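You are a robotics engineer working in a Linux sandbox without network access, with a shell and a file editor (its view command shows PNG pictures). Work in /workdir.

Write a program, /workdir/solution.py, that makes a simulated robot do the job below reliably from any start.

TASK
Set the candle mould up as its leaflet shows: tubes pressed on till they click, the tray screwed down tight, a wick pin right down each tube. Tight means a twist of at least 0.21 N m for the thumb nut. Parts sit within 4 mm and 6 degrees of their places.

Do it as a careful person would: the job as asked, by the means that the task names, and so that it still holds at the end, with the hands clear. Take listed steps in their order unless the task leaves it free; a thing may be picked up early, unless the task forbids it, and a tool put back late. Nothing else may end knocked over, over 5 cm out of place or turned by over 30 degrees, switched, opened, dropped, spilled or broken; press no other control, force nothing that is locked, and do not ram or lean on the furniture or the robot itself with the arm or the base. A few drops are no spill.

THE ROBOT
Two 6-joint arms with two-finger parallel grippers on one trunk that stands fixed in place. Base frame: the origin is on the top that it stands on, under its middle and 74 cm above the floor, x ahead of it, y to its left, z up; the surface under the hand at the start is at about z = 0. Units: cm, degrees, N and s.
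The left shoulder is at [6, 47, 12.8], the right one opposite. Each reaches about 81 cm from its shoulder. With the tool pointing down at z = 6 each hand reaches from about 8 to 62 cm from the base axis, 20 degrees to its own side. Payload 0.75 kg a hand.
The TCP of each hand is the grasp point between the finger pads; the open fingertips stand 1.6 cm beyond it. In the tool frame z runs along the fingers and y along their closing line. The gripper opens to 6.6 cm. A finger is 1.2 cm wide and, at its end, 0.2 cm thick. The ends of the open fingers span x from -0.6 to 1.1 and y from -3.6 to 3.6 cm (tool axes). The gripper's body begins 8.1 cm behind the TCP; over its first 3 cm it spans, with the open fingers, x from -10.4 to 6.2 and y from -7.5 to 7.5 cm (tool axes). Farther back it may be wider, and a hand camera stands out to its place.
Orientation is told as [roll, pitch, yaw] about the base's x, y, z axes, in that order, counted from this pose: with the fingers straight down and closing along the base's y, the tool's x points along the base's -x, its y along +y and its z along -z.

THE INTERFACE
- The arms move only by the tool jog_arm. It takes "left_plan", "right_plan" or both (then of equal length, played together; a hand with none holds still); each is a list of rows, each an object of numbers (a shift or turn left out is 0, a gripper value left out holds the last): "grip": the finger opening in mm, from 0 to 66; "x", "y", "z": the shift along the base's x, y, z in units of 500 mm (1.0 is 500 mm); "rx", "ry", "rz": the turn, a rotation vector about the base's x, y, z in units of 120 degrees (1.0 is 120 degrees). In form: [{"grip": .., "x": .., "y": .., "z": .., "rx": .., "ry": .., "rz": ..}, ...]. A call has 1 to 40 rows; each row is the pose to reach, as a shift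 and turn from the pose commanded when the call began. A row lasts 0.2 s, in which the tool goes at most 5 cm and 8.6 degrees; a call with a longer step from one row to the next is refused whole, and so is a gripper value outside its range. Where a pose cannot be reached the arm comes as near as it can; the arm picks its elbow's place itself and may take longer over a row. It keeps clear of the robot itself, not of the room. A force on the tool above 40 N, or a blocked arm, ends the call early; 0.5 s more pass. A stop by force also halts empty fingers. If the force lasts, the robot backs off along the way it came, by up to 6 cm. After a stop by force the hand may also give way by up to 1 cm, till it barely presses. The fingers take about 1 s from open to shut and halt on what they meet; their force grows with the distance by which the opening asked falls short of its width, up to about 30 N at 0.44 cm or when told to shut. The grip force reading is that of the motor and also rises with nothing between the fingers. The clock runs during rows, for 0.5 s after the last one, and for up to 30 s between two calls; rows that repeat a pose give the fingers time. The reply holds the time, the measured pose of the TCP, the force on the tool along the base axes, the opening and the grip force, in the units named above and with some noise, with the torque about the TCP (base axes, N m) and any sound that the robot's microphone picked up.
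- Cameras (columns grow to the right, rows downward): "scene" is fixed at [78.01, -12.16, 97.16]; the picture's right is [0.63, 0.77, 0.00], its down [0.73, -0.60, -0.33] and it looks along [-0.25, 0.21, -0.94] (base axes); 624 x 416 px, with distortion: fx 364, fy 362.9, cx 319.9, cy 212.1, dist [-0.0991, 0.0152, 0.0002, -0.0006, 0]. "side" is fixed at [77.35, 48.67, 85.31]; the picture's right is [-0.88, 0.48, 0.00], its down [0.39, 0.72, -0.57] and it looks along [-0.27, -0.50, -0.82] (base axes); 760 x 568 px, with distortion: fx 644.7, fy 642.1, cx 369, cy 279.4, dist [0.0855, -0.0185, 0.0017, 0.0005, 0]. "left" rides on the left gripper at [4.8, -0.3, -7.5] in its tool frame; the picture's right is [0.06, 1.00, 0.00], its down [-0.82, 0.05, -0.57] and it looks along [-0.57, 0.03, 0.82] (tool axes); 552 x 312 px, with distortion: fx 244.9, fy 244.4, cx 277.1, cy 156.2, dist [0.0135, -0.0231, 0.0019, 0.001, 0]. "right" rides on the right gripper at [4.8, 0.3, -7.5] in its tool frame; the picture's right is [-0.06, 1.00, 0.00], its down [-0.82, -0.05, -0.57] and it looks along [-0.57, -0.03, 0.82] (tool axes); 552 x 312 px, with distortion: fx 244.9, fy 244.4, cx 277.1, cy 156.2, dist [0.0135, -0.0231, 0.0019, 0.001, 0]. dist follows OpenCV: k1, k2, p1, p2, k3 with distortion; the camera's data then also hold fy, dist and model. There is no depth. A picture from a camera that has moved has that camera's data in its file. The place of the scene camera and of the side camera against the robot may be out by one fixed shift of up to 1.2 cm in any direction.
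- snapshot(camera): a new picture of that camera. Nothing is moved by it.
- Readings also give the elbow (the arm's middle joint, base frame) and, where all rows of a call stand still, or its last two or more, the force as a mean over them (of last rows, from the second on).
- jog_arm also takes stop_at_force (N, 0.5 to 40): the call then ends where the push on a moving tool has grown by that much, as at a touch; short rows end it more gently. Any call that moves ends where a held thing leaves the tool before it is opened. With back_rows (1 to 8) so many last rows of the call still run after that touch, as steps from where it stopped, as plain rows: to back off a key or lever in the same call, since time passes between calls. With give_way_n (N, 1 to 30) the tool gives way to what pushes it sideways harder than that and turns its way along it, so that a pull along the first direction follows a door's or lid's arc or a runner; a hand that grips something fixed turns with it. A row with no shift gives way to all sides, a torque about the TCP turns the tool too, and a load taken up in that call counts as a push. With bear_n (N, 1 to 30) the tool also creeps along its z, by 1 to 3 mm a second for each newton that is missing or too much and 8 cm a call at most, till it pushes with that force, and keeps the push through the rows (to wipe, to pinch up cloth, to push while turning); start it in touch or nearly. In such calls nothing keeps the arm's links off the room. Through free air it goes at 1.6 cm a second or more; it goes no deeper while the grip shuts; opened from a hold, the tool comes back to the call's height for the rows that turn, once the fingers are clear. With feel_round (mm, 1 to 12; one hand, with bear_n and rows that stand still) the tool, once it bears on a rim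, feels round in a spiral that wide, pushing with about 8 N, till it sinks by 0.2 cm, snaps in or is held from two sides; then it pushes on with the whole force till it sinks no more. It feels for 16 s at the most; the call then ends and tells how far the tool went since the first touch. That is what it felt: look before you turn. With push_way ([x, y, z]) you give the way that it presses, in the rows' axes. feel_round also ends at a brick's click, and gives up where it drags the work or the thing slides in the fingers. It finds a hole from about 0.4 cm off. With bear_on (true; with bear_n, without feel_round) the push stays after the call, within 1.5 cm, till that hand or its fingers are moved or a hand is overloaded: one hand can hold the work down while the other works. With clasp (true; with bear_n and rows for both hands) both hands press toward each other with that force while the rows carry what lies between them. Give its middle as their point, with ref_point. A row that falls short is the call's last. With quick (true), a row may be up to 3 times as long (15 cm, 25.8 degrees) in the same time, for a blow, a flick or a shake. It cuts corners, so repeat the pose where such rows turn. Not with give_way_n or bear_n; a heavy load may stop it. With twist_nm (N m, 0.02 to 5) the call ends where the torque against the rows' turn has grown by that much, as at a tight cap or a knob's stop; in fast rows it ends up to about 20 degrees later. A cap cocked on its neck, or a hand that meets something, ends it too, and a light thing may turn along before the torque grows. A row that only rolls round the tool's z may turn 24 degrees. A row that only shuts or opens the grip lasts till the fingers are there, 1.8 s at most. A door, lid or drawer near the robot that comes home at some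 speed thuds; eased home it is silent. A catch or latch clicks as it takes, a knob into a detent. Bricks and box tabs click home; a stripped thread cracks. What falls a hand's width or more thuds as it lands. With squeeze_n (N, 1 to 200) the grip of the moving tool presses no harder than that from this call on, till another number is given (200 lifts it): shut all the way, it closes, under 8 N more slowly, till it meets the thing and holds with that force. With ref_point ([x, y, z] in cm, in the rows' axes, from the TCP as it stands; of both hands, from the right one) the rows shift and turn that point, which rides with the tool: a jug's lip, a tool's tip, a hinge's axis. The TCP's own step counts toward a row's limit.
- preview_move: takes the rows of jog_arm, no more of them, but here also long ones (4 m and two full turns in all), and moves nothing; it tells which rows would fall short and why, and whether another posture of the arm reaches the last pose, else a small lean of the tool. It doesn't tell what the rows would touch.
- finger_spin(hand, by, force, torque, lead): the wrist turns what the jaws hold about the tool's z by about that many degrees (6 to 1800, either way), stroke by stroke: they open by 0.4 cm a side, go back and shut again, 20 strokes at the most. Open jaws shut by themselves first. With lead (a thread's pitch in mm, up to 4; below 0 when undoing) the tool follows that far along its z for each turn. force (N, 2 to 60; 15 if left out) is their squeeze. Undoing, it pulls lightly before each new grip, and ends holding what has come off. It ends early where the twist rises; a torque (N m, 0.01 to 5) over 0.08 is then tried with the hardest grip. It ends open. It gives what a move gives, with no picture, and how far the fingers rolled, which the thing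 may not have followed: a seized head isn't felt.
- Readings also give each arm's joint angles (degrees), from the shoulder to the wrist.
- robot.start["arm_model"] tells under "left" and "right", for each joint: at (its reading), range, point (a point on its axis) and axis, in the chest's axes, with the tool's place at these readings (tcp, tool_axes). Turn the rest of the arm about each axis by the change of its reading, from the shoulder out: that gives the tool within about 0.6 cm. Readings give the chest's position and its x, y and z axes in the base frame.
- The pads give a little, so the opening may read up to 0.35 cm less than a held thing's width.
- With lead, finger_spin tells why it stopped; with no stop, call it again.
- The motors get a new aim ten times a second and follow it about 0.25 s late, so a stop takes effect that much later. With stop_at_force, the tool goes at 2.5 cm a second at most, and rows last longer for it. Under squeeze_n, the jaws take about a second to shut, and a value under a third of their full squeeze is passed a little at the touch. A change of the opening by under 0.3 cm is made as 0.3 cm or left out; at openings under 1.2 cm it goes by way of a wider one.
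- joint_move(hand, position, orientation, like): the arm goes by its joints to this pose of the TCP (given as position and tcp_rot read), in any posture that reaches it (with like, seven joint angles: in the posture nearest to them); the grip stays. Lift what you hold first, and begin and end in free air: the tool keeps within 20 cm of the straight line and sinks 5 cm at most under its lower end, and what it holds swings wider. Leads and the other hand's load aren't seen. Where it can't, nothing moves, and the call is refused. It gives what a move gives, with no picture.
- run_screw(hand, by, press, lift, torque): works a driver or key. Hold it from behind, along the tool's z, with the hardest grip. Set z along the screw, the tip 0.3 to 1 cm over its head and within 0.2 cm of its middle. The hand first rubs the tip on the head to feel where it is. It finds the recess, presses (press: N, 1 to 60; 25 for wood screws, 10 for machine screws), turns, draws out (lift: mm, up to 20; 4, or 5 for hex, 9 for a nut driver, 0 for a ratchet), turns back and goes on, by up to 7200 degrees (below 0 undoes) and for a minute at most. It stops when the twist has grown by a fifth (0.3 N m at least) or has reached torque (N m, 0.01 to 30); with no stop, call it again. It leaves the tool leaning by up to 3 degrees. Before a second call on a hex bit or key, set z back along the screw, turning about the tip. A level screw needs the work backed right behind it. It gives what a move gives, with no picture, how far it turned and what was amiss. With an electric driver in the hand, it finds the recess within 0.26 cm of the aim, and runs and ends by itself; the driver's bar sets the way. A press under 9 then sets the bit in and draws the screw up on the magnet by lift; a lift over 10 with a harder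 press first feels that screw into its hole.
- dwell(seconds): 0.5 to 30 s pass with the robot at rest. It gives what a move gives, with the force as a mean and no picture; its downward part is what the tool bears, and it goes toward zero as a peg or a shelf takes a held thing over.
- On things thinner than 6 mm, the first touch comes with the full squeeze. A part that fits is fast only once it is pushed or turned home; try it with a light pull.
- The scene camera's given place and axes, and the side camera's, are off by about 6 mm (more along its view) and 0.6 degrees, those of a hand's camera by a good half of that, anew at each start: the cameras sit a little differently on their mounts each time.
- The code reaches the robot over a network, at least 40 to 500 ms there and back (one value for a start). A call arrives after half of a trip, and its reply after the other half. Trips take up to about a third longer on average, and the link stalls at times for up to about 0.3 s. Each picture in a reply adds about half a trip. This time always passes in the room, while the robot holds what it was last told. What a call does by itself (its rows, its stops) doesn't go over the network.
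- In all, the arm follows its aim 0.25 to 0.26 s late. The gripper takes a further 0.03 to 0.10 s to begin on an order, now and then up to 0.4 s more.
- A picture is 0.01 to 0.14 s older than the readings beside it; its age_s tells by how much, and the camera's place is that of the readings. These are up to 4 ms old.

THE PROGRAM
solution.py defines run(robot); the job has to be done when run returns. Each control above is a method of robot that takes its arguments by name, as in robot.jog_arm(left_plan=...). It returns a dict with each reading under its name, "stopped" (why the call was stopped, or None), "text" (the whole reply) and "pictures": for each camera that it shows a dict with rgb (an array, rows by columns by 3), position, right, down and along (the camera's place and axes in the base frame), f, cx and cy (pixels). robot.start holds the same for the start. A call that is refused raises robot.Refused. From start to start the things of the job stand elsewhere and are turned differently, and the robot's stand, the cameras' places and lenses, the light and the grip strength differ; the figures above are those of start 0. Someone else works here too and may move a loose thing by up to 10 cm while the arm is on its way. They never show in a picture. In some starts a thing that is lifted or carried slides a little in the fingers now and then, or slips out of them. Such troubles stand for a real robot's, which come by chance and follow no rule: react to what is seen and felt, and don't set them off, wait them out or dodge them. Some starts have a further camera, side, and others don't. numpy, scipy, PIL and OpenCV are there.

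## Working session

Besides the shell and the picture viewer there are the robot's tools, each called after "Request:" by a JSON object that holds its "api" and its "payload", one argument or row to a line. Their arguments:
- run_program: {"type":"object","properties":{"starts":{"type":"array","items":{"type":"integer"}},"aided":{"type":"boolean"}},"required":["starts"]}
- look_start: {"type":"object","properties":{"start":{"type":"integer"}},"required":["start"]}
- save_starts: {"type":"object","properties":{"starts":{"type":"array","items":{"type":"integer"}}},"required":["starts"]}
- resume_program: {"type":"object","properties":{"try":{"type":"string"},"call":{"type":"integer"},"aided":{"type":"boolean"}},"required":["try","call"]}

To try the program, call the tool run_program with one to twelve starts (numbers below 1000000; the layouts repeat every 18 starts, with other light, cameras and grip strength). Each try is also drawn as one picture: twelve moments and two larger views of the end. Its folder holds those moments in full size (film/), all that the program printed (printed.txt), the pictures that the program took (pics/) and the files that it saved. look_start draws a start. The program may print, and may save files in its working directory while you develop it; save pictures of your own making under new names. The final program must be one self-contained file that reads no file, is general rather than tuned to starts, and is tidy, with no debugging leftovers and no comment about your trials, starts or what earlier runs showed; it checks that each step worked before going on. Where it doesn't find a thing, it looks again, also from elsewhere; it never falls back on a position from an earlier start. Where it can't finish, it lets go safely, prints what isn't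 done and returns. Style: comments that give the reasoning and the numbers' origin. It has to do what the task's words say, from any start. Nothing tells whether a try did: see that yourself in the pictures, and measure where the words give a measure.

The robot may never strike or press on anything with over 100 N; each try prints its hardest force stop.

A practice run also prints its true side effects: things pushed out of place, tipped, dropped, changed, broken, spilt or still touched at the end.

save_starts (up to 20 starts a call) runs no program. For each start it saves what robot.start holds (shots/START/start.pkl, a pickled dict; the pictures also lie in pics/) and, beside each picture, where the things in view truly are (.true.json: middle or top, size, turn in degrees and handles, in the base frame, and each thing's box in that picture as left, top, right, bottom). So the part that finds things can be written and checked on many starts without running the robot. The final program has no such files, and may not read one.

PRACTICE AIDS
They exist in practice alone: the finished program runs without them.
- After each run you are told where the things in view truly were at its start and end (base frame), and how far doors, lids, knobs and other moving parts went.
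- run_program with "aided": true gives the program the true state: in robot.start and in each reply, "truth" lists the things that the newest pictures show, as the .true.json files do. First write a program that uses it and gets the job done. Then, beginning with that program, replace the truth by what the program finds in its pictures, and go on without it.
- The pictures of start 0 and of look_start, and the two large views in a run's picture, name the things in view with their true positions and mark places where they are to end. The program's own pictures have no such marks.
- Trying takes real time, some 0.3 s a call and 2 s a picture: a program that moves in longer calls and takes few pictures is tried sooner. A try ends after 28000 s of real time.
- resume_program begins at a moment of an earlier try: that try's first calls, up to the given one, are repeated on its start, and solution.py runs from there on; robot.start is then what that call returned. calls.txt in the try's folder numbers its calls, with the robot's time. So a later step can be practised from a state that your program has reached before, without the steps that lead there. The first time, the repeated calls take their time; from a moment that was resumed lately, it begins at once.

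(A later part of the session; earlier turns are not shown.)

```bash
cd /workdir; cat src/d_arm.py
```

```text
# ---------------------------------------------------------------------------------------------
# An arm has three sets of joint angles: where it is told to go (aim), what it reads (q), and
# where it truly is. Friction and sag part the first two, the filter's unknowns the last two.
# ---------------------------------------------------------------------------------------------
STICTION = np.array([0.13, 0.5, 0.42, 0.2, 0.25, 0.25])  # degrees that a joint stops short
BINDING = np.array([0.0, 0.07, 0.0, 0.0, 0.0, 0.0])  # and so much more for each N m of load
SOFTNESS = np.array([0.0, 0.135, 0.115, 0.5, 0.3, 0.0])  # degrees that it sags for a N m
GIVE = np.array([0.6, 0.17, 0.14, 1.6, 0.75, 1.6])  # degrees that it yields to a N m of pressing
SCATTER = np.array([0.04, 0.2, 0.1, 0.09, 0.09, 0.09])  # degrees by which a short move errs
SLACK = np.array([0.1, 0.12, 0.15, 0.2, 0.22, 0.2])  # degrees of error that vary with posture


def read_pose(reply, side):
    roll, pitch, yaw = reply[side + "_tcp_rot"]
    return pose(rot_z(yaw) @ rot_y(pitch) @ rot_x(roll) @ DOWN, reply[side + "_position"])


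class Arm:
    def __init__(self, belief, side, start):
        self.belief, self.side, self.load = belief, side, None
        self.told, self._kin = (Kinematics(start["arm_model"][side], start["chest position"]) for _ in "ab")
        # The unknowns: where the shoulder is (cm), each joint's zero, and its slack (degrees).
        self.state = np.zeros(15)
        self.span = belief.enrol(self, np.r_[0.7, 0.7, 0.3, 0.6, 0.6, 0.6, 2, 2.2, 2.2, SLACK])
        self.q = self.told.joints(read_pose(start, side))
        self.aim, self.lost = self.q.copy(), True
        self.short = np.zeros((2, 6))  # how much more lead each joint has needed lately, either way
        self._pose, self.sighted = None, False
        self.fingers = Thing(belief, "fingers", fingers_shape())
        self.fingers.put(self.pose, doubt(0.02, 0.1), self)
        self.read(start)

    def read(self, reply):
        """Take a new reading. Joints and pose are both rounded, to 0.1 degrees and 0.1 mm;
        together they tell more. The farther the joints went, the more of their slack is new."""
        self.opening, self.squeeze = reply[self.side + "_opening"], reply[self.side + "_gripper_force"]
        self.force = np.array(reply[self.side + "_contact_force"])
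        self.torque = np.array(reply[self.side + "_ft_torque"])
        q, m = np.array(reply[self.side + "_joint angles"])[REAL_JOINTS], read_pose(reply, self.side)
        rough, trust = self.told.forward(q), np.repeat((7, 1 / DEG), 3)
        rows = trust[:, None] * twists(pose(place=-m[:3, 3])) @ self.told.joint_twists(q) * DEG
        off = trust * np.r_[m[:3, 3] - rough[:3, 3], turn_vector(m[:3, :3] @ rough[:3, :3].T)]
        q = q + np.linalg.solve(rows.T @ rows + np.eye(6), rows.T @ off)
        keep = np.exp(-np.abs(q - self.q) / 25 - np.abs(q - self.q).max() / 100)
        slack, cov = slice(self.span.stop - 6, self.span.stop), self.belief.cov
        cov[slack] *= keep[:, None]
        cov[:, slack] *= keep
        cov[slack, slack] += np.diag((1 - keep ** 2) * SLACK ** 2)
        self.q, self.state = q, np.r_[self.state[:9], self.state[9:] * keep]

    @property
    def kin(self):
        self._kin.shoulder = self.told.shoulder + self.state[:3]
        return self._kin

    @property
    def error(self):
        return self.state[3:9] + self.state[9:]

    @property
    def true(self):
        return self.q + self.error

    @property
    def pose(self):
        if self._pose is None or self._pose[0] is not self.q or self._pose[1] is not self.state:
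            self._pose = self.q, self.state, self.kin.forward(self.true)
        return self._pose[2]

    def correct(self, delta):
        self.state = self.state + delta

    def since(self, state):
        return self.state - state

    def jacobian(self):
        j, joints = np.zeros((6, len(self.belief.cov))), self.kin.joint_twists(self.true) * DEG
        j[:, self.span] = np.hstack([np.eye(6, 3), joints, joints])
        return j

    def weight(self, q):
        """Gravity's torque on each joint in N m, with the links as three point masses (kg)."""
        tool, elbow, wrist, _ = self.told.links(q)
        masses = ((0.9, (self.told.shoulder + 2 * elbow) / 3, 2), (0.8, (elbow + 2 * wrist) / 3, 3),
                  (0.9, apply(tool, (0, 0, -12)), 6))
        columns, total = self.told.joint_twists(q), np.zeros(6)
        for mass, at, n in masses:
            total[:n] -= 0.098 * mass * (columns[2] + np.cross(columns[3:].T, at)[:, 2])[:n]
        return total

    def stiction(self, q):
        return STICTION + BINDING * np.abs(self.weight(q))

    def lead(self, q, way):
        """The aim that brings the joints to rest at q when they come that way."""
        return q + way * self.stiction(q) - SOFTNESS * self.weight(q)

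    def reach(self, m, leeway=3):
        """The true joints for a pose of the tool, or None if it is out of reach."""
        q = self.kin.joints(m)
        return q if q is not None and self.kin.leeway(q) >= leeway else None

    def strain(self, q):
        """What a posture costs. With the elbow nearly straight, the robot reads forces that
        aren't there and stops."""
        return max(0, (55 - q[2]) / 12) ** 2 + max(0, (20 - self.kin.leeway(q)) / 8) ** 2

    def parts(self, opening=None, load=True):
        """The hand and what it holds, as balls in the tool's frame."""
        balls = hand_balls(self.opening if opening is None else opening)
        return np.vstack([balls, carried(self.load, self.load.state)]) if load and self.load else balls

    def balls(self, true, parts):
        tool, elbow, wrist, _ = self.kin.links(true)
        t = np.linspace(0, 1, 7)[:-1, None]
        links = np.vstack([self.kin.shoulder + t[2:] * (elbow - self.kin.shoulder), elbow + t * (wrist - elbow)])
        return np.c_[np.vstack([links, apply(tool, parts[:, :3])]), np.r_[np.full(LINKS, 4.2), parts[:, 3]]]


LINKS = 10  # balls along the upper arm and forearm


def carried(thing, grip):
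    balls = thing.shape.balls()
    return np.c_[apply(grip, balls[:, :3]), balls[:, 3]]


def between(balls, others):
    return (cdist(balls[:, :3], others[:, :3]) - others[:, 3]).min(1) - balls[:, 3]


class Trouble(Exception):
    """A step didn't work as planned; the caller looks again and tries anew."""


class Rig:
    """The robot with its cameras, and the things on the table."""

    def __init__(self, robot):
        start = robot.start
        self.robot, self.belief, self.things = robot, Belief(), []
        self.random, self.clicks = np.random.default_rng(0), 0
        self.arms = {side: Arm(self.belief, side, start) for side in ("left", "right")}
        self.cameras, self.samples = {}, {}
        for name, picture in start["pictures"].items():  # the doubts are those that are told
            if name in self.arms:
                mount = inverse(read_pose(start, name)) @ given_pose(picture)
                self.cameras[name] = Frame(self.belief, mount, doubt((0.25, 0.25, 0.4), 0.4), self.arms[name])
            else:
                self.cameras[name] = Frame(self.belief, given_pose(picture), doubt((0.8, 0.8, 1.2), 0.6))

    def add(self, name, shape, kind=None):
        self.things.append(Thing(self.belief, name, shape, kind))
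        return self.things[-1]

    def other(self, arm):
        return self.arms["left" if arm.side == "right" else "right"]

    def call(self, name, **arguments):
        reply = getattr(self.robot, name)(**arguments)
        for arm in self.arms.values():
            arm.read(reply)
        self.clicks += any(sound in str(reply.get("heard")) for sound in ("snap", "click"))
        return reply

    # -- looking --------------------------------------------------------------------------------

    def view(self, name, picture=None):
        picture = picture or self.robot.snapshot(camera=name)["pictures"][name]
        own, view = self.arms.get(name), View(picture, self.cameras[name])
        if own and not own.sighted and own.opening > OPEN - 0.05:
            # The open fingers show how the camera sits on its hand, to 0.3 mm.
            own.sighted = (fit(self.belief, view, [own.fingers], least=0.7)[own.fingers] or 0) >= 0.7
            self.samples[name] = view
        view.hiders = [(thing, inverse(thing.pose)) for thing in self.things if thing.found]
        for arm in self.arms.values():
            if arm is own:
                for corners in finger_outlines(arm.opening):
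                    hull = cv2.convexHull(view.project(apply(arm.pose, corners)).astype(np.int32))
                    cv2.fillPoly(view.covered, [hull], 1)
                view.covered = cv2.dilate(view.covered, np.ones((9, 9), np.uint8))
            else:
                balls = arm.balls(arm.true, arm.parts(load=False))
                view.balls = np.vstack([view.balls, balls * (1, 1, 1, 1.3)])
        return view

    def vantages(self, arm, points, distances, slopes, avoid=None, dislike=lambda sight: 0):
        """Postures from which the arm's camera sees these points, the best one first. `avoid`
        holds balls where the other arm is yet to go, `dislike` prices a line of sight."""
        mount, other, target = self.cameras[arm.side].state, self.other(arm), points.mean(0)
        options = []  # the picture is free between the fingers and, 17 degrees up, beyond their tips
        for far, slope, azimuth, roll, up in itertools.product(
                distances, slopes, range(0, 360, 20), range(0, 360, 45), (0, 17)):
            axes = leaning(azimuth, 90 - slope, roll)
            q = arm.reach(pose(axes @ rot_x(-up), target - far * axes[:, 2]) @ inverse(mount), 8)
            if q is not None:
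                options.append((arm.strain(q) + far / 8 + dislike(axes[:, 2]) + norm(q - arm.true) / 300, q))
        probe, rated = copy.copy(self.samples[arm.side]), []
        probe.hiders = [(thing, inverse(thing.pose)) for thing in self.things if thing.found]
        probe.balls = other.balls(other.true, other.parts(load=False)) * (1, 1, 1, 1.3)
        for cost, q in sorted(options, key=lambda option: option[0]):
            if len(rated) >= 4 and cost > rated[3][0]:
                break
            balls = arm.balls(q, arm.parts(OPEN))
            if self.gaps(arm, balls).min() > 3 and (avoid is None or between(balls, avoid).min() > 4.5):
                probe.pose = arm.kin.forward(q) @ mount
                rated.append((cost + 10 * (1 - probe.shows(points).mean()), q))
                rated.sort(key=lambda option: option[0])
        return [q for _, q in rated[:4]]

    # -- keeping clear --------------------------------------------------------------------------

    def gaps(self, arm, balls, but=(), alone=False, soft=()):
        """From each ball to the table, the things and, unless `alone`, the other arm. The
        `soft` things roll or slide aside, and may be nudged by 0.7 cm."""
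        flat = balls.reshape(-1, 4)
        gap = flat[:, 2] - flat[:, 3]
        for thing in self.things:
            if thing.found and thing not in but and thing is not arm.load:
                m = thing.pose
                near = np.linalg.norm(flat[:, :3] - apply(m, thing.middle), axis=1) - flat[:, 3] < thing.radius + 4
                if near.any():
                    off = thing.shape.distance(apply(inverse(m), flat[near, :3])) - flat[near, 3]
                    gap[near] = np.minimum(gap[near], np.maximum(off, 0.07 + off / 10) if thing in soft else off)
        if not alone:
            other = self.other(arm)
            gap = np.minimum(gap, between(flat, other.balls(other.true, other.parts(load=False))) - 1.5)
        return gap.reshape(balls.shape[:-1])

    def clearance(self, arm, path, parts=None, **options):
        parts = arm.parts() if parts is None else parts
        return self.gaps(arm, np.array([arm.balls(q, parts) for q in path]), **options).min(1)

    def route(self, arm, goal, but=()):
        """Corners of a clear path in joint space. It keeps 3 cm off everything, which covers
        the joints' lag, except near its ends; it tries the direct way, then higher ones."""
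        start = arm.true
        ends = self.clearance(arm, [start, goal], but=but)
        places = [arm.balls(q, arm.parts())[:, :3] for q in (start, goal)]

        def clear(a, b):
            path = np.linspace(a, b, int(np.abs((b - a) * (1, 1, 0.8, 0.4, 0.4, 0.3)).max() / 1.5) + 2)
            balls = np.array([arm.balls(q, arm.parts()) for q in path])
            off = [np.linalg.norm(balls[..., :3] - p, axis=2).max(1) for p in places]
            need = np.minimum(3, np.minimum(ends[0] + off[0] / 6, ends[1] + off[1] / 6) - 0.6)
            return (self.gaps(arm, balls, but).min(1) >= need).all()

        def raised(q, by, wild):
            m = arm.kin.forward(q)
            back = unit((arm.kin.shoulder - m[:3, 3]) * (1, 1, 0))
            for pull in (0, 0.4, 0.8):
                above = arm.reach(shifted(m, by * (UP + pull * back)), 0)
                if above is not None:
                    break
            else:
                above = q - (0, by, 0, 0, 0, 0)
            above = above + wild * self.random.standard_normal(6) * (1, 1, 1, 2, 2, 2)
            return above if arm.kin.leeway(above) >= 0 else q

        options = [(a, b, 0) for a in (0, 5, 12, 22) for b in (0, 5, 12, 22)]
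        options.sort(key=sum)
        options += [(*self.random.uniform(3, 35, 2), wild) for wild in np.linspace(2, 25, 80)]
        for up, down, wild in options:
            corners = [start, raised(start, up, wild), raised(goal, down, wild), goal]
            if all(clear(corners[k], corners[k + 1]) for k in (1, 0, 2)):
                return corners
        raise Trouble("no clear way for the %s arm" % arm.side)

    # -- moving ---------------------------------------------------------------------------------

    def play(self, arm, aims, grip=None, **options):
        """Send aims as rows, cut finely enough for the limits on a row and on a call."""
        rows, last = [], arm.aim
        for aim in aims:
            for n in itertools.count(int(np.abs(aim - last).max() / 7) + 1):
                steps = np.linspace(last, aim, n + 1)
                poses = [arm.told.forward(q) for q in steps]
                if (np.max([apart(a, b) for a, b in zip(poses, poses[1:])], 0) < (4, 8)).all():
                    break
            rows, last = rows + list(steps[1:]), aim
        while True:
            base, plan = arm.told.forward(arm.aim), []
            for aim in rows[:40]:
                m = arm.told.forward(aim)
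                row = np.r_[(m[:3, 3] - base[:3, 3]) / 50, turn_vector(m[:3, :3] @ base[:3, :3].T) / DEG / 120]
                if plan and max(norm(row[:3]), norm(row[3:])) > 1:
                    break
                plan.append(dict(zip(("x", "y", "z", "rx", "ry", "rz"), row.tolist())))
                if grip is not None:
                    plan[-1]["grip"] = float(np.clip(10 * grip, 0, 66))
            reply = self.call("jog_arm", **{arm.side + "_plan": plan}, **options)
            arm.aim, rows = rows[len(plan) - 1], rows[len(plan):]
            if reply["stopped"] or "bear_n" in options or "give_way_n" in options:
                arm.aim, arm.lost = arm.q.copy(), True
            if reply["stopped"] or not rows:
                return reply

    def regain(self, arm):
        """After a stop the robot's own aim is unknown; joint_move names it outright."""
        if arm.lost:
            aim = arm.lead(arm.q, 0)
            m = arm.told.forward(aim)
            try:
                self.call("joint_move", hand=arm.side, position=m[:3, 3].tolist(),
                          orientation=Rotation.from_matrix(m[:3, :3] @ DOWN).as_euler("xyz", True).tolist(),
                          like=np.insert(aim, 2, 0).tolist())
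                arm.aim, arm.lost = aim, False
            except self.robot.Refused:
                pass

    def follow(self, arm, path, **options):
        """Go along true joint angles, with the aim leading each joint by its friction. At the
        end the lead is taken back, or the joints would creep on by a millimetre a second."""
        aims, last, way = [], arm.q, np.zeros(6)
        for true in path:
            q = true - arm.error
            way = np.where(np.abs(q - last) > 0.02, np.sign(q - last), way)
            if np.abs(q - last).max() > 8:
                aims.append(arm.lead(last + (q - last) / 50, way))
            aims.append(arm.lead(q, way))
            last = q
        return self.play(arm, aims + [aims[-1]] * 2 + [arm.lead(last, 0)], **options)

    def travel(self, arm, goal, but=(), grip=None):
        """Go to true joint angles through free air. Friction alone can stop a call, so a stop
        ends it only if it comes twice at the same place."""
        stops = []
        while True:
            corners = self.route(arm, goal, but)
            if arm.lost and self.clearance(arm, corners[:1], but=but)[0] > 1.5:
                self.regain(arm)
            path = [b for a, b in zip(corners, corners[1:]) if np.abs(b - a).max() > 0.01]
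            if not path or not self.follow(arm, path, grip=grip)["stopped"]:
                return
            stops.append(arm.pose)
            if len(stops) > 3 or any(apart(m, arm.pose)[0] < 3 for m in stops[:-1]):
                raise Trouble("the %s arm was stopped on its way" % arm.side)

    def glide(self, arm, goal, step=1.5, **options):
        """Go straight to a true pose, by `step` cm a row."""
        far, angle = apart(arm.pose, goal)
        n = int(max(far, angle / 4) / step) + 1
        path = [arm.reach(blend(arm.pose, goal, (k + 1) / n), 0) for k in range(n)]
        if any(q is None for q in path):
            raise Trouble("out of the %s arm's reach" % arm.side)
        return self.follow(arm, path, **options)

    def settle(self, arm, goal, within, at=None, weights=(1, 1, 1, 3, 3, 3), tries=5):
        """Close in on a true pose by the readings. The miss is taken at the point `at`, with
        weights on its shifts and turns (cm a radian). Every joint that moves adds its own
        scatter, so only those are moved that gain more than that. Tells the miss that is left."""
        weigh = np.diag(weights) @ twists(pose(place=-(goal[:3, 3] if at is None else at)))
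        for left in range(tries, -1, -1):
            target = arm.reach(goal, 0)
            if target is None:
                raise Trouble("out of the %s arm's reach" % arm.side)
            columns = weigh @ arm.kin.joint_twists(arm.true) * DEG
            miss = columns @ (target - arm.true)
            if norm(miss) < within or not left:
                return norm(miss)
            best, noise = (np.inf,), np.linalg.norm(columns, axis=0) * SCATTER
            for chosen in list(itertools.product((0, 1), repeat=6))[1:]:
                some = columns * chosen
                step = np.linalg.solve(some.T @ some + np.eye(6) * 0.02 ** 2, some.T @ miss)
                best = min(best, (norm(some @ step - miss) ** 2 + norm(noise * chosen) ** 2, list(step)))
            way, q = np.sign(best[1]), arm.q + best[1]
            aim = arm.lead(q, way) + way * arm.short[(way > 0) * 1, range(6)]
            if self.play(arm, [aim] * 3 + [arm.lead(q, 0)])["stopped"]:
                raise Trouble("the %s hand met something" % arm.side)
            arm.short[(way > 0) * 1, range(6)] += 0.4 * (way * (q - arm.q)).clip(-0.4, 0.4)

    def press(self, arm, point, pushes, travel):
        """Push straight down at a point of the tool with these forces in turn, till there is a
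        click or it has sunk by `travel`. Left to itself, the soft wrist would give way sideways
        and tip the work over; so each joint is told its share, and what still strays is led back."""
        goal, clicks, extra = arm.pose, self.clicks, np.zeros(6)
        for push in [*pushes, 0]:
            sunk = apply(goal, point)[2] - apply(arm.pose, point)[2]
            push *= self.clicks == clicks and sunk < travel and not arm.lost
            q = arm.kin.joints(shifted(goal, -sunk * UP)) - arm.error
            share = -push / 100 * (twists(pose(place=-apply(arm.pose, point))) @ arm.kin.joint_twists(arm.true))[2]
            extra = (extra + 0.6 * (q - arm.q)) * (push > 0)
            self.play(arm, [arm.lead(q, (share / 2).clip(-1, 1)) + GIVE * share + extra] * 4)
            if not push:
                return

    def grip(self, arm, opening):
        return self.play(arm, [arm.aim], grip=opening)
```

```bash
cd /workdir; cat src/e_find.py src/f_bench.py
```

```text
# ---------------------------------------------------------------------------------------------
# Finding things: every way of lying is tried at every place, in all pictures at once; the best
# guesses are then fitted, and one is believed only if the pictures have most of its edges.
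# ---------------------------------------------------------------------------------------------
TABLE = (14, 78, -64, 64)  # x and y from, to: what the two arms can reach in front of them


def ground(rig, thing, places):
    """The height of what a thing would rest on at these places; NaN under the leaflet."""
    height = np.zeros(len(places))
    for under in rig.things:
        if under.found and under is not thing and under.shape.boxes and under.parent is None:
            x, y, z = apply(inverse(under.pose), places).T
            corner = under.shape.boxes[0][1]
            if under.name == "leaflet":  # its flap reaches 20 cm back
                height[(np.abs(x) < corner[0] + 1) & (0 < y) & (np.hypot(y, z) < 21)] = np.nan
            elif not thing.shape.boxes:
                height[(np.abs(x) < corner[0]) & (np.abs(y) < corner[1])] += corner[2]
    return height


def sweep(rig, views, thing, poses, region, step):
    """Scores and poses of the best places. Over a tile a thing's outline keeps its looks."""
    side, paint, guesses = 12 if len(views) > 1 else 20, thing.shape.paint, []
    tile = grid(np.arange(0, side, step), np.arange(0, side, step), [0])
    for x, y in itertools.product(*(np.arange(a, b - 1, side) + side / 2 for a, b in (region[:2], region[2:]))):
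        offsets = tile - tile.mean(0)
        offsets[:, 2] = ground(rig, thing, offsets + (x, y, 0))
        offsets = offsets[np.isfinite(offsets[:, 2])]
        scores = np.zeros((len(poses), len(offsets)))
        for view in views:
            middle = apply(poses[0], thing.middle) + (x, y, 0)
            depth, at = (middle - view.eye) @ view.pose[:3, 2], view.project(middle + offsets)
            if depth < 8 or not ((at > -20) & (at < view.size + 20)).all(1).any():
                continue
            moves = (at - view.project(middle)).astype(np.float32)[:, None]
            blur = min((1.2, 2.5, 5), key=lambda b: abs(b - 0.7 * step * view.focal[0] / depth))
            for score, m in zip(scores, poses):
                trace = Trace(view, thing, shifted(m, (x, y, 0)))
                if trace.weight > 3:
                    pick = np.searchsorted(np.cumsum(trace.weights), (np.arange(48) + 0.5) / 48 * trace.weight)
                    score += view.nearness(paint, blur, view.way(trace.normals[pick]),
                                           trace.uv[pick].astype(np.float32) + moves).mean(1)
                    for sign, spots in zip((0.8, -0.8), trace.spots()):
                        at = view.project(spots[::len(spots) // 24 + 1]).astype(np.float32) + moves
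                        score += sign * view.painted(paint, at).sum(1) / max(1, at.shape[1])
        for k in np.argsort(-scores, axis=None)[:100]:
            which, where = divmod(k, len(offsets))
            guesses.append((scores[which, where], shifted(poses[which], offsets[where] + (x, y, 0))))
    kept = []
    for score, m in sorted(guesses, key=lambda g: -g[0])[:600]:  # of near guesses, two unlike ones
        close = [other for _, other in kept if norm(other[:3, 3] - m[:3, 3]) < 0.7 * thing.radius + 0.8]
        if len(close) < 2 and all(apart(m, other) > (1.2, 0) or apart(m, other)[1] > 20 for other in close):
            kept.append((score, m))
    return [m for score, m in kept if score > 0.3 * kept[0][0]]


def backing(views, thing):
    """How well the views bear a thing out where it is thought to be, 0 to 1."""
    traces = [t for view in views for t in gather(view, [thing])[0]]
    weights = np.sqrt([t.weight for t in traces])
    return weights @ [t.support() * (0.4 + 0.6 * t.colour()) for t in traces] / (weights.sum() + 1)


def overlap(a, b):
    """How deep thing a lies in thing b. A tube may stand round a peg."""
    points = np.vstack([a.shape.spots, a.middle])
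    return -b.shape.distance(apply(inverse(b.pose) @ a.pose, points)).min()


def ways_of_lying(thing):
    """Groups of poses over the origin, the doubt about such a guess, and the search's step."""
    def round_about(yaws, tilt=0, x=0.0, z=0.0):
        return [pose(rot_z(yaw)) @ pose(rot_y(tilt), (x, 0, z)) for yaw in yaws]

    if thing.name == "leaflet":  # it leans back, toward the robot
        return ([[m @ pose(rot_x(-LEAFLET_LEAN)) for m in round_about(range(54, 127, 3))]],
                doubt((5, 5, 0.01), (1.5, 0.01, 3)), 0.8)
    if thing.name == "tube":  # on its side or on end
        return ([round_about(range(0, 180, 6), 90, z=TUBE_RADIUS[thing.kind]), round_about([0], z=TUBE_LENGTH / 2)],
                doubt((5, 5, 0.2), (3, 3, 5)), 0.5)
    if thing.name == "nut":  # flat; leaning on a board's edge, or on its rim
        return ([round_about([0], z=NUT_HEIGHT / 2),
                 [m for tilt, z in ((22, 1.1), (45, 1.5), (90, 1.5)) for m in round_about(range(0, 360, 30), tilt, z=z)]],
                doubt((5, 5, 0.3), 8), 0.4)
    if thing.name == "pin":  # on its tip and its head
        return [round_about(range(0, 360, 4), 87, -PIN_LENGTH / 2, 0.15)], doubt((5, 5, 0.2), (3, 3, 4)), 0.4
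    yaws = range(0, 360 if thing.name == "pin board" else 180, 6 if "board" in thing.name else 4)
    if thing.name == "foot" and thing.pose[:3, 3].any():  # its seats keep their ends
        yaws = np.arange(-88, 90, 4) + heading(thing.pose[:, 0])
    return [round_about(yaws)], doubt((5, 5, 0.005), (0.01, 0.01, 3)), 0.6


def find(rig, views, wanted, region, least):
    """Look for these things, which are of one name, and put down those that show."""
    for view in views:
        view.hiders = [(thing, None) for thing in rig.things if thing.found and not thing.parent in wanted]
        gather(view, [])
    views = sorted(views, key=lambda view: view.eye[2] / view.focal[0])
    rest, saved, tried = [view.leftovers() for view in views], rig.belief.save(), []

    def try_at(thing, m):
        thing.put(m, ways_of_lying(thing)[1])
        for view in views:
            fit(rig.belief, view, [thing], least=0.35, within=0.4)

    for thing in {thing.kind: thing for thing in wanted}.values():
        groups, _, step = ways_of_lying(thing)
        for poses in groups:
            for m in sweep(rig, rest, thing, poses, region, step)[:3 + (len(wanted) if len(poses) > 1 else 0)]:
                try_at(thing, m)
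                tried.append((backing(views, thing), thing.kind, thing.pose))
                rig.belief.restore(saved)
                thing.found = False
    # A slim tube's outline fits the bright part of a stout one, but not the other way round.
    for support, kind, m in sorted(tried, key=lambda t: -t[0] * (1.2 if t[1] == "stout" else 1)):
        for thing in [t for t in wanted if t.kind == kind and not t.found and support > least][:1]:
            thing.put(m, ways_of_lying(thing)[1])
            thing.found = not any(max(overlap(thing, other), overlap(other, thing)) > 0.5 for other in rig.things
                                  if other.found and thing not in (other, other.parent))
            if thing.found:
                try_at(thing, m)
    return tried


# ---------------------------------------------------------------------------------------------
# Keeping track of the things of the job.
# ---------------------------------------------------------------------------------------------
PARKED = np.array([-10.0, -25, 90, 0, 80, 0])  # joints: folded back, out of all cameras' way


def square(middle, half):
    return middle[0] - half, middle[0] + half, middle[1] - half, middle[1] + half


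class Bench(Rig):
    def __init__(self, robot):
        super().__init__(robot)
        self.leaflet, self.foot, self.tray = (self.add(*part) for part in (
            ("leaflet", leaflet_shape()), ("foot", foot_shape()), ("tray", tray_shape())))
        self.tube_board = self.add("tube board", tube_board_shape())
        self.pin_board = self.add("pin board", pin_board_shape())
        # One more than there are of each kind, so that a mistaken one doesn't crowd out a true one.
        self.tubes = [self.add("tube", tube_shape(kind), kind) for kind in ("slim", "stout") * 3]
        self.nuts = [self.add("nut", nut_shape()) for _ in range(3)]
        self.pins = [self.add("pin", pin_shape()) for _ in range(4)]
        self.fixed = [name for name in self.cameras if name not in self.arms]

    def landmarks(self):
        """Large things that rest on the table; the arms are corrected by them."""
        return [thing for thing in (self.foot, self.tray, self.tube_board, self.pin_board)
                if thing.found and thing.parent not in self.arms.values()]

    def look(self, name, *things, least=0.3):
        """Take a picture; fit the landmarks to it, and then these things one by one."""
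        view = self.view(name)
        view.verdict = fit(self.belief, view, [t for t in self.landmarks() if t not in things])
        for thing in things:
            view.verdict.update(fit(self.belief, view, [thing], least))
        return view

    def review(self, name):
        """Look, and seek anew the landmarks that aren't where they were."""
        view = self.look(name)
        for thing, support in view.verdict.items():
            if support is not None and support < 0.3 and not thing.parent and Trace(view, thing).weight > 30:
                self.seek_nearby(thing, [view])
        return view

    def seek_nearby(self, thing, views):
        """Someone may have moved it by 10 cm. If it doesn't show, it is left where it was."""
        saved, thing.found = self.belief.save(), False
        views = views + [self.look(name) for name in self.fixed if views[0].camera is not self.cameras[name]]
        find(self, views, [thing], square(thing.place, 12), 0.4)
        if thing.found:
            return True
        self.belief.restore(saved)
        thing.found = True
        return False

    def park(self, *arms):
        for arm in arms or self.arms.values():
            if np.abs(arm.true - PARKED).max() > 5:
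                self.travel(arm, PARKED, grip=None if arm.load else OPEN)

    def go(self, arm, goal, **options):
        """Travel, with the other arm parked first if it is in the way."""
        other = self.other(arm)
        try:
            if between(arm.balls(goal, arm.parts()), other.balls(other.true, other.parts())).min() > 6:
                return self.travel(arm, goal, **options)
        except Trouble:
            pass
        self.park(other)
        self.travel(arm, goal, **options)

    def overlook(self, point, distances=(32, 38), slopes=(90, 75, 60, 45), arm=None):
        """Bring a hand camera over a point, and tell what it sees; None if neither gets there."""
        points = point + grid((-10, 0, 10), (-10, 0, 10), [0])
        for arm in [arm] if arm else sorted(self.arms.values(), key=lambda a: norm(a.kin.shoulder - point)):
            if not arm.load:
                for q in self.vantages(arm, points, distances, slopes, dislike=lambda sight: 3 + 3 * sight[2])[:2]:
                    try:
                        self.go(arm, q, grip=OPEN)
                        return self.review(arm.side)
                    except Trouble:
                        pass

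    def hunt(self, pool, near, enough):
        """Look over the table, outward from `near`, for things of one name till `enough` holds.
        What was known of the loose ones in sight is dropped: they roll, or someone moves them."""
        wide = [self.review(name) for name in self.fixed]
        spots = [p for p in near * (1, 1, 0) + grid(np.arange(-4, 5) * 18, np.arange(-7, 8) * 18, [2])
                 if TABLE[0] < p[0] < TABLE[1] and TABLE[2] < p[1] < TABLE[3]]
        for thing in pool:
            thing.found = thing.found and (thing.parent is not None or np.abs(thing.place - near)[:2].max() > 15)
        for spot in sorted(spots, key=lambda p: norm(p - near)):
            view = self.overlook(spot)
            if view:
                find(self, [view] + wide, [thing for thing in pool if not thing.found], square(spot, 18), 0.33)
                if enough():
                    return
        raise Trouble("no %s is to be seen" % pool[0].name)

    def survey(self):
        """Find the large things from above before anything moves, then let each hand's camera
        see the foot from two sides, which shows how its joints read wrong."""
        start = [self.view(name, picture) for name, picture in self.robot.start["pictures"].items()]
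        wide = [view for view in start if view.camera is self.cameras["scene"]]
        large = [self.leaflet, self.foot, self.tube_board, self.pin_board, self.tray]
        for second in (False, True):
            for thing in large:
                if not thing.found:
                    find(self, wide, [thing], TABLE, 0.35)
            for arm in self.arms.values():
                self.regain(arm)
            self.park()
            wide = [self.look(name) for name in self.fixed]
        for thing in large[1:]:
            if not thing.found:
                self.hunt([thing], self.foot.place if self.foot.found else np.array([45.0, 0, 0]), lambda: thing.found)
        for pin, hole in zip(self.pins, PIN_HOLES):
            pin.put(self.pin_board.pose @ pose(None, (*hole, BOARD_TOP)), doubt(0.05, 1), self.pin_board)
        for arm in self.arms.values():
            for distances, slopes in (((36,), (90, 75, 60)), ((24,), (50, 35))):
                self.overlook(self.foot.place + 2 * UP, distances, slopes, arm)
            self.park(arm)
```

```bash
cd /workdir; cat src/g_plan.py src/h_hand.py src/i_job.py
```

```text
# ---------------------------------------------------------------------------------------------
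# Choosing how to take a thing: the grip has to suit both where it lies and where it is to go.
# ---------------------------------------------------------------------------------------------
PAD_MIDDLE = 0.3  # the pads' middle along the tool's x
HOVER = 7.0  # from this far off the hand takes a last look
SPINS = [pose(rot_z(a)) for a in range(0, 360, 15)]
FLIP = pose(rot_x(180))


def grip_at(point, tilt, roll, depth, azimuth=0):
    """The tool in a thing's frame, with this point of it between the pads, `depth` beyond the TCP."""
    return pose(leaning(azimuth, tilt, roll), point) @ pose(None, (-PAD_MIDDLE, 0, -depth))


def low_grip(x, y, floor, tilt, roll, azimuth=0):
    """A grip whose fingertips stay 3 mm above the height `floor`, on which the thing rests."""
    return grip_at((x, y, floor + 0.3 + 0.7 * math.cos(tilt * DEG) + 0.55 * math.sin(tilt * DEG)),
                   tilt, roll, 0.9, azimuth)


def grips(thing):
    """Pairs of a cost and a grip. A grip's tilt is the one that it will have on the mould."""
    if thing.name == "tube":  # pressing is the harder for the wrist, the more it is tilted
        return [((tilt / 60) ** 2 + (2.5 - z) / 3 + (0.5 if roll == 0 else 0), grip_at((0, 0, z), tilt, roll, 0.5))
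                for tilt in (25, 35, 45, 55, 65, 75) for roll in (0, 180) for z in (2.5, 0.5)]
    leans = list(itertools.product((0, 10, 20, 30, 40, 50, 60, 70), (0, 180)))
    if thing.name == "tray":  # across both walls; off its middle, its weight turns it in the pads
        return [((tilt / 50) ** 2 + (x / 2) ** 2, low_grip(-x, 0, 0, tilt, roll))
                for tilt, roll in leans for x in (0, 2, 4)]
    if thing.name == "nut":
        return [((tilt / 30) ** 2, low_grip(0, 0, -NUT_HEIGHT / 2, tilt, roll)) for tilt, roll in leans]
    return [((tilt / 60) ** 2, grip_at((0, 0, PIN_LENGTH - 0.9), tilt, roll, 0.9)) for tilt, roll in leans]


def width(thing):
    return 2 * {"tube": TUBE_RADIUS.get(thing.kind), "nut": NUT_RADIUS, "pin": PIN_HEAD_RADIUS,
                "tray": TRAY_WIDTH / 2}[thing.name]


def likenesses(thing, m):
    """The poses in which the thing looks just as it does in this one."""
    if thing.name == "tray":
        return [m, m @ SPINS[12]]
    if abs(m[2, 2]) < 0.99:  # let one of them have the hand straight above
        m = m @ pose(rot_z(heading(-m[2, :2])))
    return [m @ flip @ spin for flip in (np.eye(4), FLIP)[:1 if thing.name == "pin" else 2] for spin in SPINS]


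Stance = collections.namedtuple("Stance", "cost pose way")  # the tool there; its way to and fro
Plan = collections.namedtuple("Plan", "cost arm thing take give")


class Planner(Bench):
    def crowding(self, arm, poses, parts, but):
        """What it costs to be so near to things. The farther a part of the arm is from the
        fingertips, the more room it needs."""
        joints = [arm.reach(m, 0) for m in poses]
        if any(q is None for q in joints):
            return np.inf
        balls = np.array([arm.balls(q, parts) for q in joints])
        need = 0.25 + 0.1 * np.linalg.norm(balls[0, :, :3] - poses[0][:3, 3], axis=1)
        soft = [thing for thing in self.tubes + self.nuts if thing.parent is None]
        gaps = self.gaps(arm, balls, but, alone=True, soft=soft)
        tight = (2 - gaps / need).clip(0) ** 2
        return np.inf if gaps.min() < 0 else tight.max() + 0.05 * tight.sum() / len(poses)

    def stance(self, arm, poses, opening, rise, bound=np.inf, but=()):
        """The cheapest of these tool poses from which the hand can also go up by `rise`."""
        options, parts, best = [], hand_balls(opening), Stance(bound, None, None)
        for m in poses:
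            q = arm.reach(m) if m[2, 2] < 0.1 and abs(m[2, 1]) < 0.75 else None
            above = None if q is None else arm.reach(shifted(m, rise * UP))
            if above is not None:
                options.append((max(arm.strain(q), arm.strain(above)) + 4 * m[2, 1] ** 2, m))
        for cost, m in sorted(options, key=lambda option: option[0]):
            if cost < best.cost:
                cost += self.crowding(arm, [m], parts, but)
            for extra, way in enumerate((-m[:3, 2], unit(UP - m[:3, 2]), UP)):
                if cost + extra / 3 < best.cost:
                    path = [shifted(m, way * d) for d in (1.5, 3, 5, HOVER)]
                    total = cost + extra / 3 + self.crowding(arm, path, parts, but)
                    best = Stance(total, m, way) if total < best.cost else best
        return best

    def plan(self, thing, target, rises, arms=None, bound=np.inf):
        """The best way to bring a thing to the target, or None."""
        best, lying, ending = None, likenesses(thing, thing.pose), likenesses(thing, target)
        ending = [m for m in ending if m[2, 2] > 0]
        for arm in sorted(arms or self.arms.values(), key=lambda arm: norm(arm.kin.shoulder - thing.place)):
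            for cost, grip in sorted(grips(thing), key=lambda option: option[0]):
                take = self.stance(arm, [m @ grip for m in lying], min(OPEN, width(thing) + 1.6), rises[0], bound - cost)
                if take.pose is not None:
                    give = self.stance(arm, [m @ grip for m in ending], min(OPEN, width(thing) + 1), rises[1],
                                       bound - cost - take.cost, [thing])
                    if give.pose is not None:
                        bound = cost + take.cost + give.cost
                        best = Plan(bound, arm, thing, take, give)
        return best


# ---------------------------------------------------------------------------------------------
# Taking a thing, and bringing it over its place.
# ---------------------------------------------------------------------------------------------
class Handler(Planner):
    def inspect(self, arm, thing):
        """From close by: is it there, and is a tube of the kind that it seemed? Tells which."""
        view, m = self.review(arm.side), thing.pose
        kinds = [thing] + [t for t in self.tubes if thing in self.tubes and not t.found and t.kind != thing.kind][:1]
        saved, results, parent = self.belief.save(), [], thing.parent
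        for kind, again in itertools.product(kinds, (False, True)):
            thing.found = False
            view.hiders = [(t, None) for t in self.things if t.found]
            lying = kind is not thing and abs(m[2, 2]) < 0.7
            kind.put(shifted(m, UP * (width(kind) - width(thing)) / 2 * lying),
                     doubt((1, 1, 0.25), (4, 4, 7)) if again else doubt((0.3, 0.3, 0.15), 3), parent)
            fit(self.belief, view, [kind])
            support = Trace(view, kind).support()
            results.append((backing([view], kind) + support, support, kind, self.belief.save()))
            self.belief.restore(saved)
            kind.found = False
        _, support, kind, state = max(results, key=lambda result: result[0])
        if support < 0.45:
            raise Trouble("the %s isn't where it seemed to be" % thing.name)
        self.belief.restore(state)
        kind.found = True
        return kind

    def take(self, plan, rise):
        arm, thing, way = plan.arm, plan.thing, plan.take.way
        was, grip = thing.pose, inverse(thing.pose) @ plan.take.pose
        self.go(arm, arm.reach(shifted(plan.take.pose, HOVER * way), 0), grip=OPEN)
        if self.inspect(arm, thing) is not thing or (np.array(apart(was, thing.pose)) > (0.8, 8)).any():
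            return False
        self.glide(arm, shifted(thing.pose @ grip, 3.5 * way), grip=min(OPEN, width(thing) + 1.6))
        thing.loosen(doubt(0.15, 1.5))
        if (self.look(arm.side, thing).verdict[thing] or 0) < 0.3:
            raise Trouble("the %s has moved" % thing.name)
        self.settle(arm, shifted(thing.pose @ grip, 3.5 * way), 0.3, tries=2)
        for back in (0.8, 0):
            if self.glide(arm, shifted(thing.pose @ grip, back * way), step=0.8)["stopped"]:
                raise Trouble("the hand met something on its way to the %s" % thing.name)
            self.settle(arm, shifted(thing.pose @ grip, back * way), 0.15, tries=2)
        self.grip(arm, 0)
        if not -0.45 < arm.opening - width(thing) < 0.25:
            raise Trouble("the fingers closed to %.1f cm on the %s" % (arm.opening, thing.name))
        # The pads centre it and square it up; along them it stays where it was.
        held = inverse(arm.pose) @ thing.pose
        across = held[:3, :3] @ grip[:3, 1]
        held[:3, :3] = swing(across, (0, 1, 0)) @ held[:3, :3]
        held[1, 3] -= apply(held, grip[:3, 3])[1]
        thing.put(arm.pose @ held, doubt((0.25, 0.08, 0.25), (1.5, 3, 1.5)), arm, arm.pose[:3, :3])
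        arm.load = thing
        self.checked(arm, self.glide(arm, shifted(arm.pose, rise * UP)))
        self.look_at_load(arm, [arm.side], 1)
        return True

    def checked(self, arm, reply):
        if arm.load and arm.opening < width(arm.load) - 0.5:
            raise Trouble("the %s slipped out of the fingers" % arm.load.name)
        return reply

    def look_at_load(self, arm, cameras, slid):
        """It may have slid along the pads or turned between them, by about `slid` times 3 mm."""
        axes, thing = arm.pose[:3, :3], arm.load
        for scale in (slid, 4):
            thing.loosen(doubt((0.3, 0.03, 0.3), (0.7, 4, 0.7)) * scale, axes, arm.pose[:3, 3])
            seen = [self.look(name, thing).verdict[thing] for name in cameras]
            if max(support or 0 for support in seen) > 0.45:
                return
        raise Trouble("the %s isn't in the fingers as it should be" % thing.name)

    def aligned(self, arm, target):
        """The tool's pose that puts its load there, turning a round one as little as can be."""
        m = arm.load.pose
        if arm.load is self.tray:
            m = min(likenesses(self.tray, target), key=lambda option: apart(option, m)[1])
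        else:
            m = pose(swing(m[:3, 2], target[:3, 2] * np.sign(m[2, 2])) @ m[:3, :3], target[:3, 3])
        return m @ inverse(arm.load.state)

    def bring(self, arm, target, rise):
        """Carry the load to `rise` above the target. Tells the way by which the hand can leave."""
        thing = arm.load
        poses = [m @ inverse(thing.state) for m in likenesses(thing, target)]
        give = self.stance(arm, poses, min(OPEN, width(thing) + 1), rise, but=[thing])
        if give.pose is None:
            raise Trouble("the %s can't be put in place as it is held" % thing.name)
        try:
            self.go(arm, arm.reach(shifted(give.pose, rise * UP), 0))
        finally:
            self.checked(arm, None)
        return give

    def watch(self, arm, points, poses, distances=(17, 21, 26)):
        """Have the other hand's camera look on, from across the own camera's line of sight and
        clear of these poses of the tool. Tells the cameras to use."""
        other, own = self.other(arm), unit((points.mean(0) - self.cameras[arm.side].place) * (1, 1, 0))
        joints = [q for q in (arm.reach(m, 0) for m in poses) if q is not None]
        avoid = np.vstack([arm.balls(q, arm.parts(OPEN)) for q in joints + [arm.true]])
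        for q in self.vantages(other, points, distances, (20, 35, 50), avoid, lambda sight: 1.5 * (sight @ own) ** 2):
            try:
                self.travel(other, q, grip=OPEN)
                return [other.side, arm.side]
            except Trouble:
                pass
        self.park(other)
        return [arm.side] + self.fixed

    def line_up(self, arm, cameras, target, height, point, within, lever):
        """Look and correct till the load's `point` is `height` over where it will be at the
        target, which is given in the foot's frame."""
        for _ in range(5):
            self.look_at_load(arm, cameras, 0.1)
            goal = shifted(self.aligned(arm, self.foot.pose @ target), height * UP)
            at = apply(goal @ arm.load.state, point)
            weights = 1, 1, 0.3, lever, lever, 13 if arm.load is self.tray else 0.3
            if self.settle(arm, goal, within, at, weights, tries=0) < within:
                return
            if apart(arm.pose, goal)[0] > 0.6:
                self.checked(arm, self.glide(arm, goal, step=0.8))
            self.settle(arm, goal, 0.7 * within, at, weights)

    def let_go(self, arm, way, opening):
        self.grip(arm, opening)
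        arm.load = None
        self.glide(arm, shifted(arm.pose, HOVER * way))


# ---------------------------------------------------------------------------------------------
# The job.
# ---------------------------------------------------------------------------------------------
FINGER_EDGE = np.array([-1.05, 0, -0.95])  # on the fingers' straight edge, 2.5 cm from the tip


def seat(k):
    return pose(None, (SEATS[k][0], 0, TUBE_TOP - TUBE_LENGTH / 2))


class Job(Handler):
    def __init__(self, robot):
        super().__init__(robot)
        self.seated = {}

    def choose_tube(self):
        best = None
        for tube in self.tubes:
            for k, (_, kind) in enumerate(SEATS):
                if tube.found and not tube.parent and tube.kind == kind and k not in self.seated:
                    plan = self.plan(tube, self.foot.pose @ seat(k), (6, 4), bound=best[0].cost if best else np.inf)
                    best = (plan, k) if plan else best
        if not best:
            raise Trouble("no tube can be reached")
        return best

    def fit_tube(self):
        kinds = [kind for k, (_, kind) in enumerate(SEATS) if k not in self.seated]

        def loose():
            return [tube for tube in self.tubes if tube.found and not tube.parent and tube.kind in kinds]

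        self.hunt(self.tubes, loose()[0].place if len(kinds) == 1 and loose() else self.tube_board.place, loose)
        for _ in range(3):
            plan, k = self.choose_tube()
            if self.take(plan, 6):
                break
        arm, tube = plan.arm, plan.thing
        give = self.bring(arm, self.foot.pose @ seat(k), 4)
        rim = apply(self.foot.pose, around(TUBE_RADIUS[tube.kind] + 0.1, [PLUG_TOP + 0.3]) + (SEATS[k][0], 0, 0))
        cameras = self.watch(arm, rim, [shifted(give.pose, d * give.way) for d in (0, HOVER)])
        self.look_at_load(arm, cameras, 1)
        end = (0, 0, -np.sign(tube.pose[2, 2]) * TUBE_LENGTH / 2)
        self.line_up(arm, cameras, seat(k), 1.35, end, 0.1, 4)
        clicks = self.clicks
        self.glide(arm, shifted(arm.pose, -1.0 * UP), step=0.4)
        self.look_at_load(arm, cameras, 0.3)
        self.press(arm, apply(tube.state, (0, 0, 0)), range(4, 21, 3), 1.0)
        self.let_go(arm, give.way, min(OPEN, width(tube) + 1))
        tube.put(self.foot.pose @ seat(k), doubt((0.1, 0.1, 0.3), 2), self.foot)
        for name in cameras:
            self.look(name, tube)
        rel(self, tube, seat(k))
        self.seated[k] = tube
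        if self.clicks == clicks:
            self.press_flat(tube)

    def press_flat(self, tube):
        """The pads slip along steel at about 20 N. For more, the nearly shut fingers are laid
        across the rim: tilted by 70 degrees, their lower edges are level."""
        top = pose(None, tube.place + UP * TUBE_LENGTH / 2)
        poses = [top @ spin @ pose(leaning(0, 69, 180)) @ pose(None, -FINGER_EDGE) for spin in SPINS]
        stances = {arm: self.stance(arm, [shifted(m, 0.8 * UP) for m in poses], 0.6, 3, but=[tube])
                   for arm in self.arms.values()}
        arm = min(stances, key=lambda arm: stances[arm].cost)
        m = stances[arm].pose
        if m is None:
            raise Trouble("no hand gets onto the tube's rim")
        self.go(arm, arm.reach(shifted(m, 3 * UP), 0), grip=0.6)
        self.review(arm.side)
        self.look(arm.side, tube)
        m = pose(m[:3, :3], tube.place + UP * TUBE_LENGTH / 2) @ pose(None, -FINGER_EDGE)
        self.glide(arm, shifted(m, 0.6 * UP), step=0.8)
        self.settle(arm, shifted(m, 0.6 * UP), 0.1)
        self.glide(arm, m, step=0.4)
        self.press(arm, FINGER_EDGE, range(4, 35, 3), 1.5)
        self.glide(arm, shifted(m, 3 * UP))
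```

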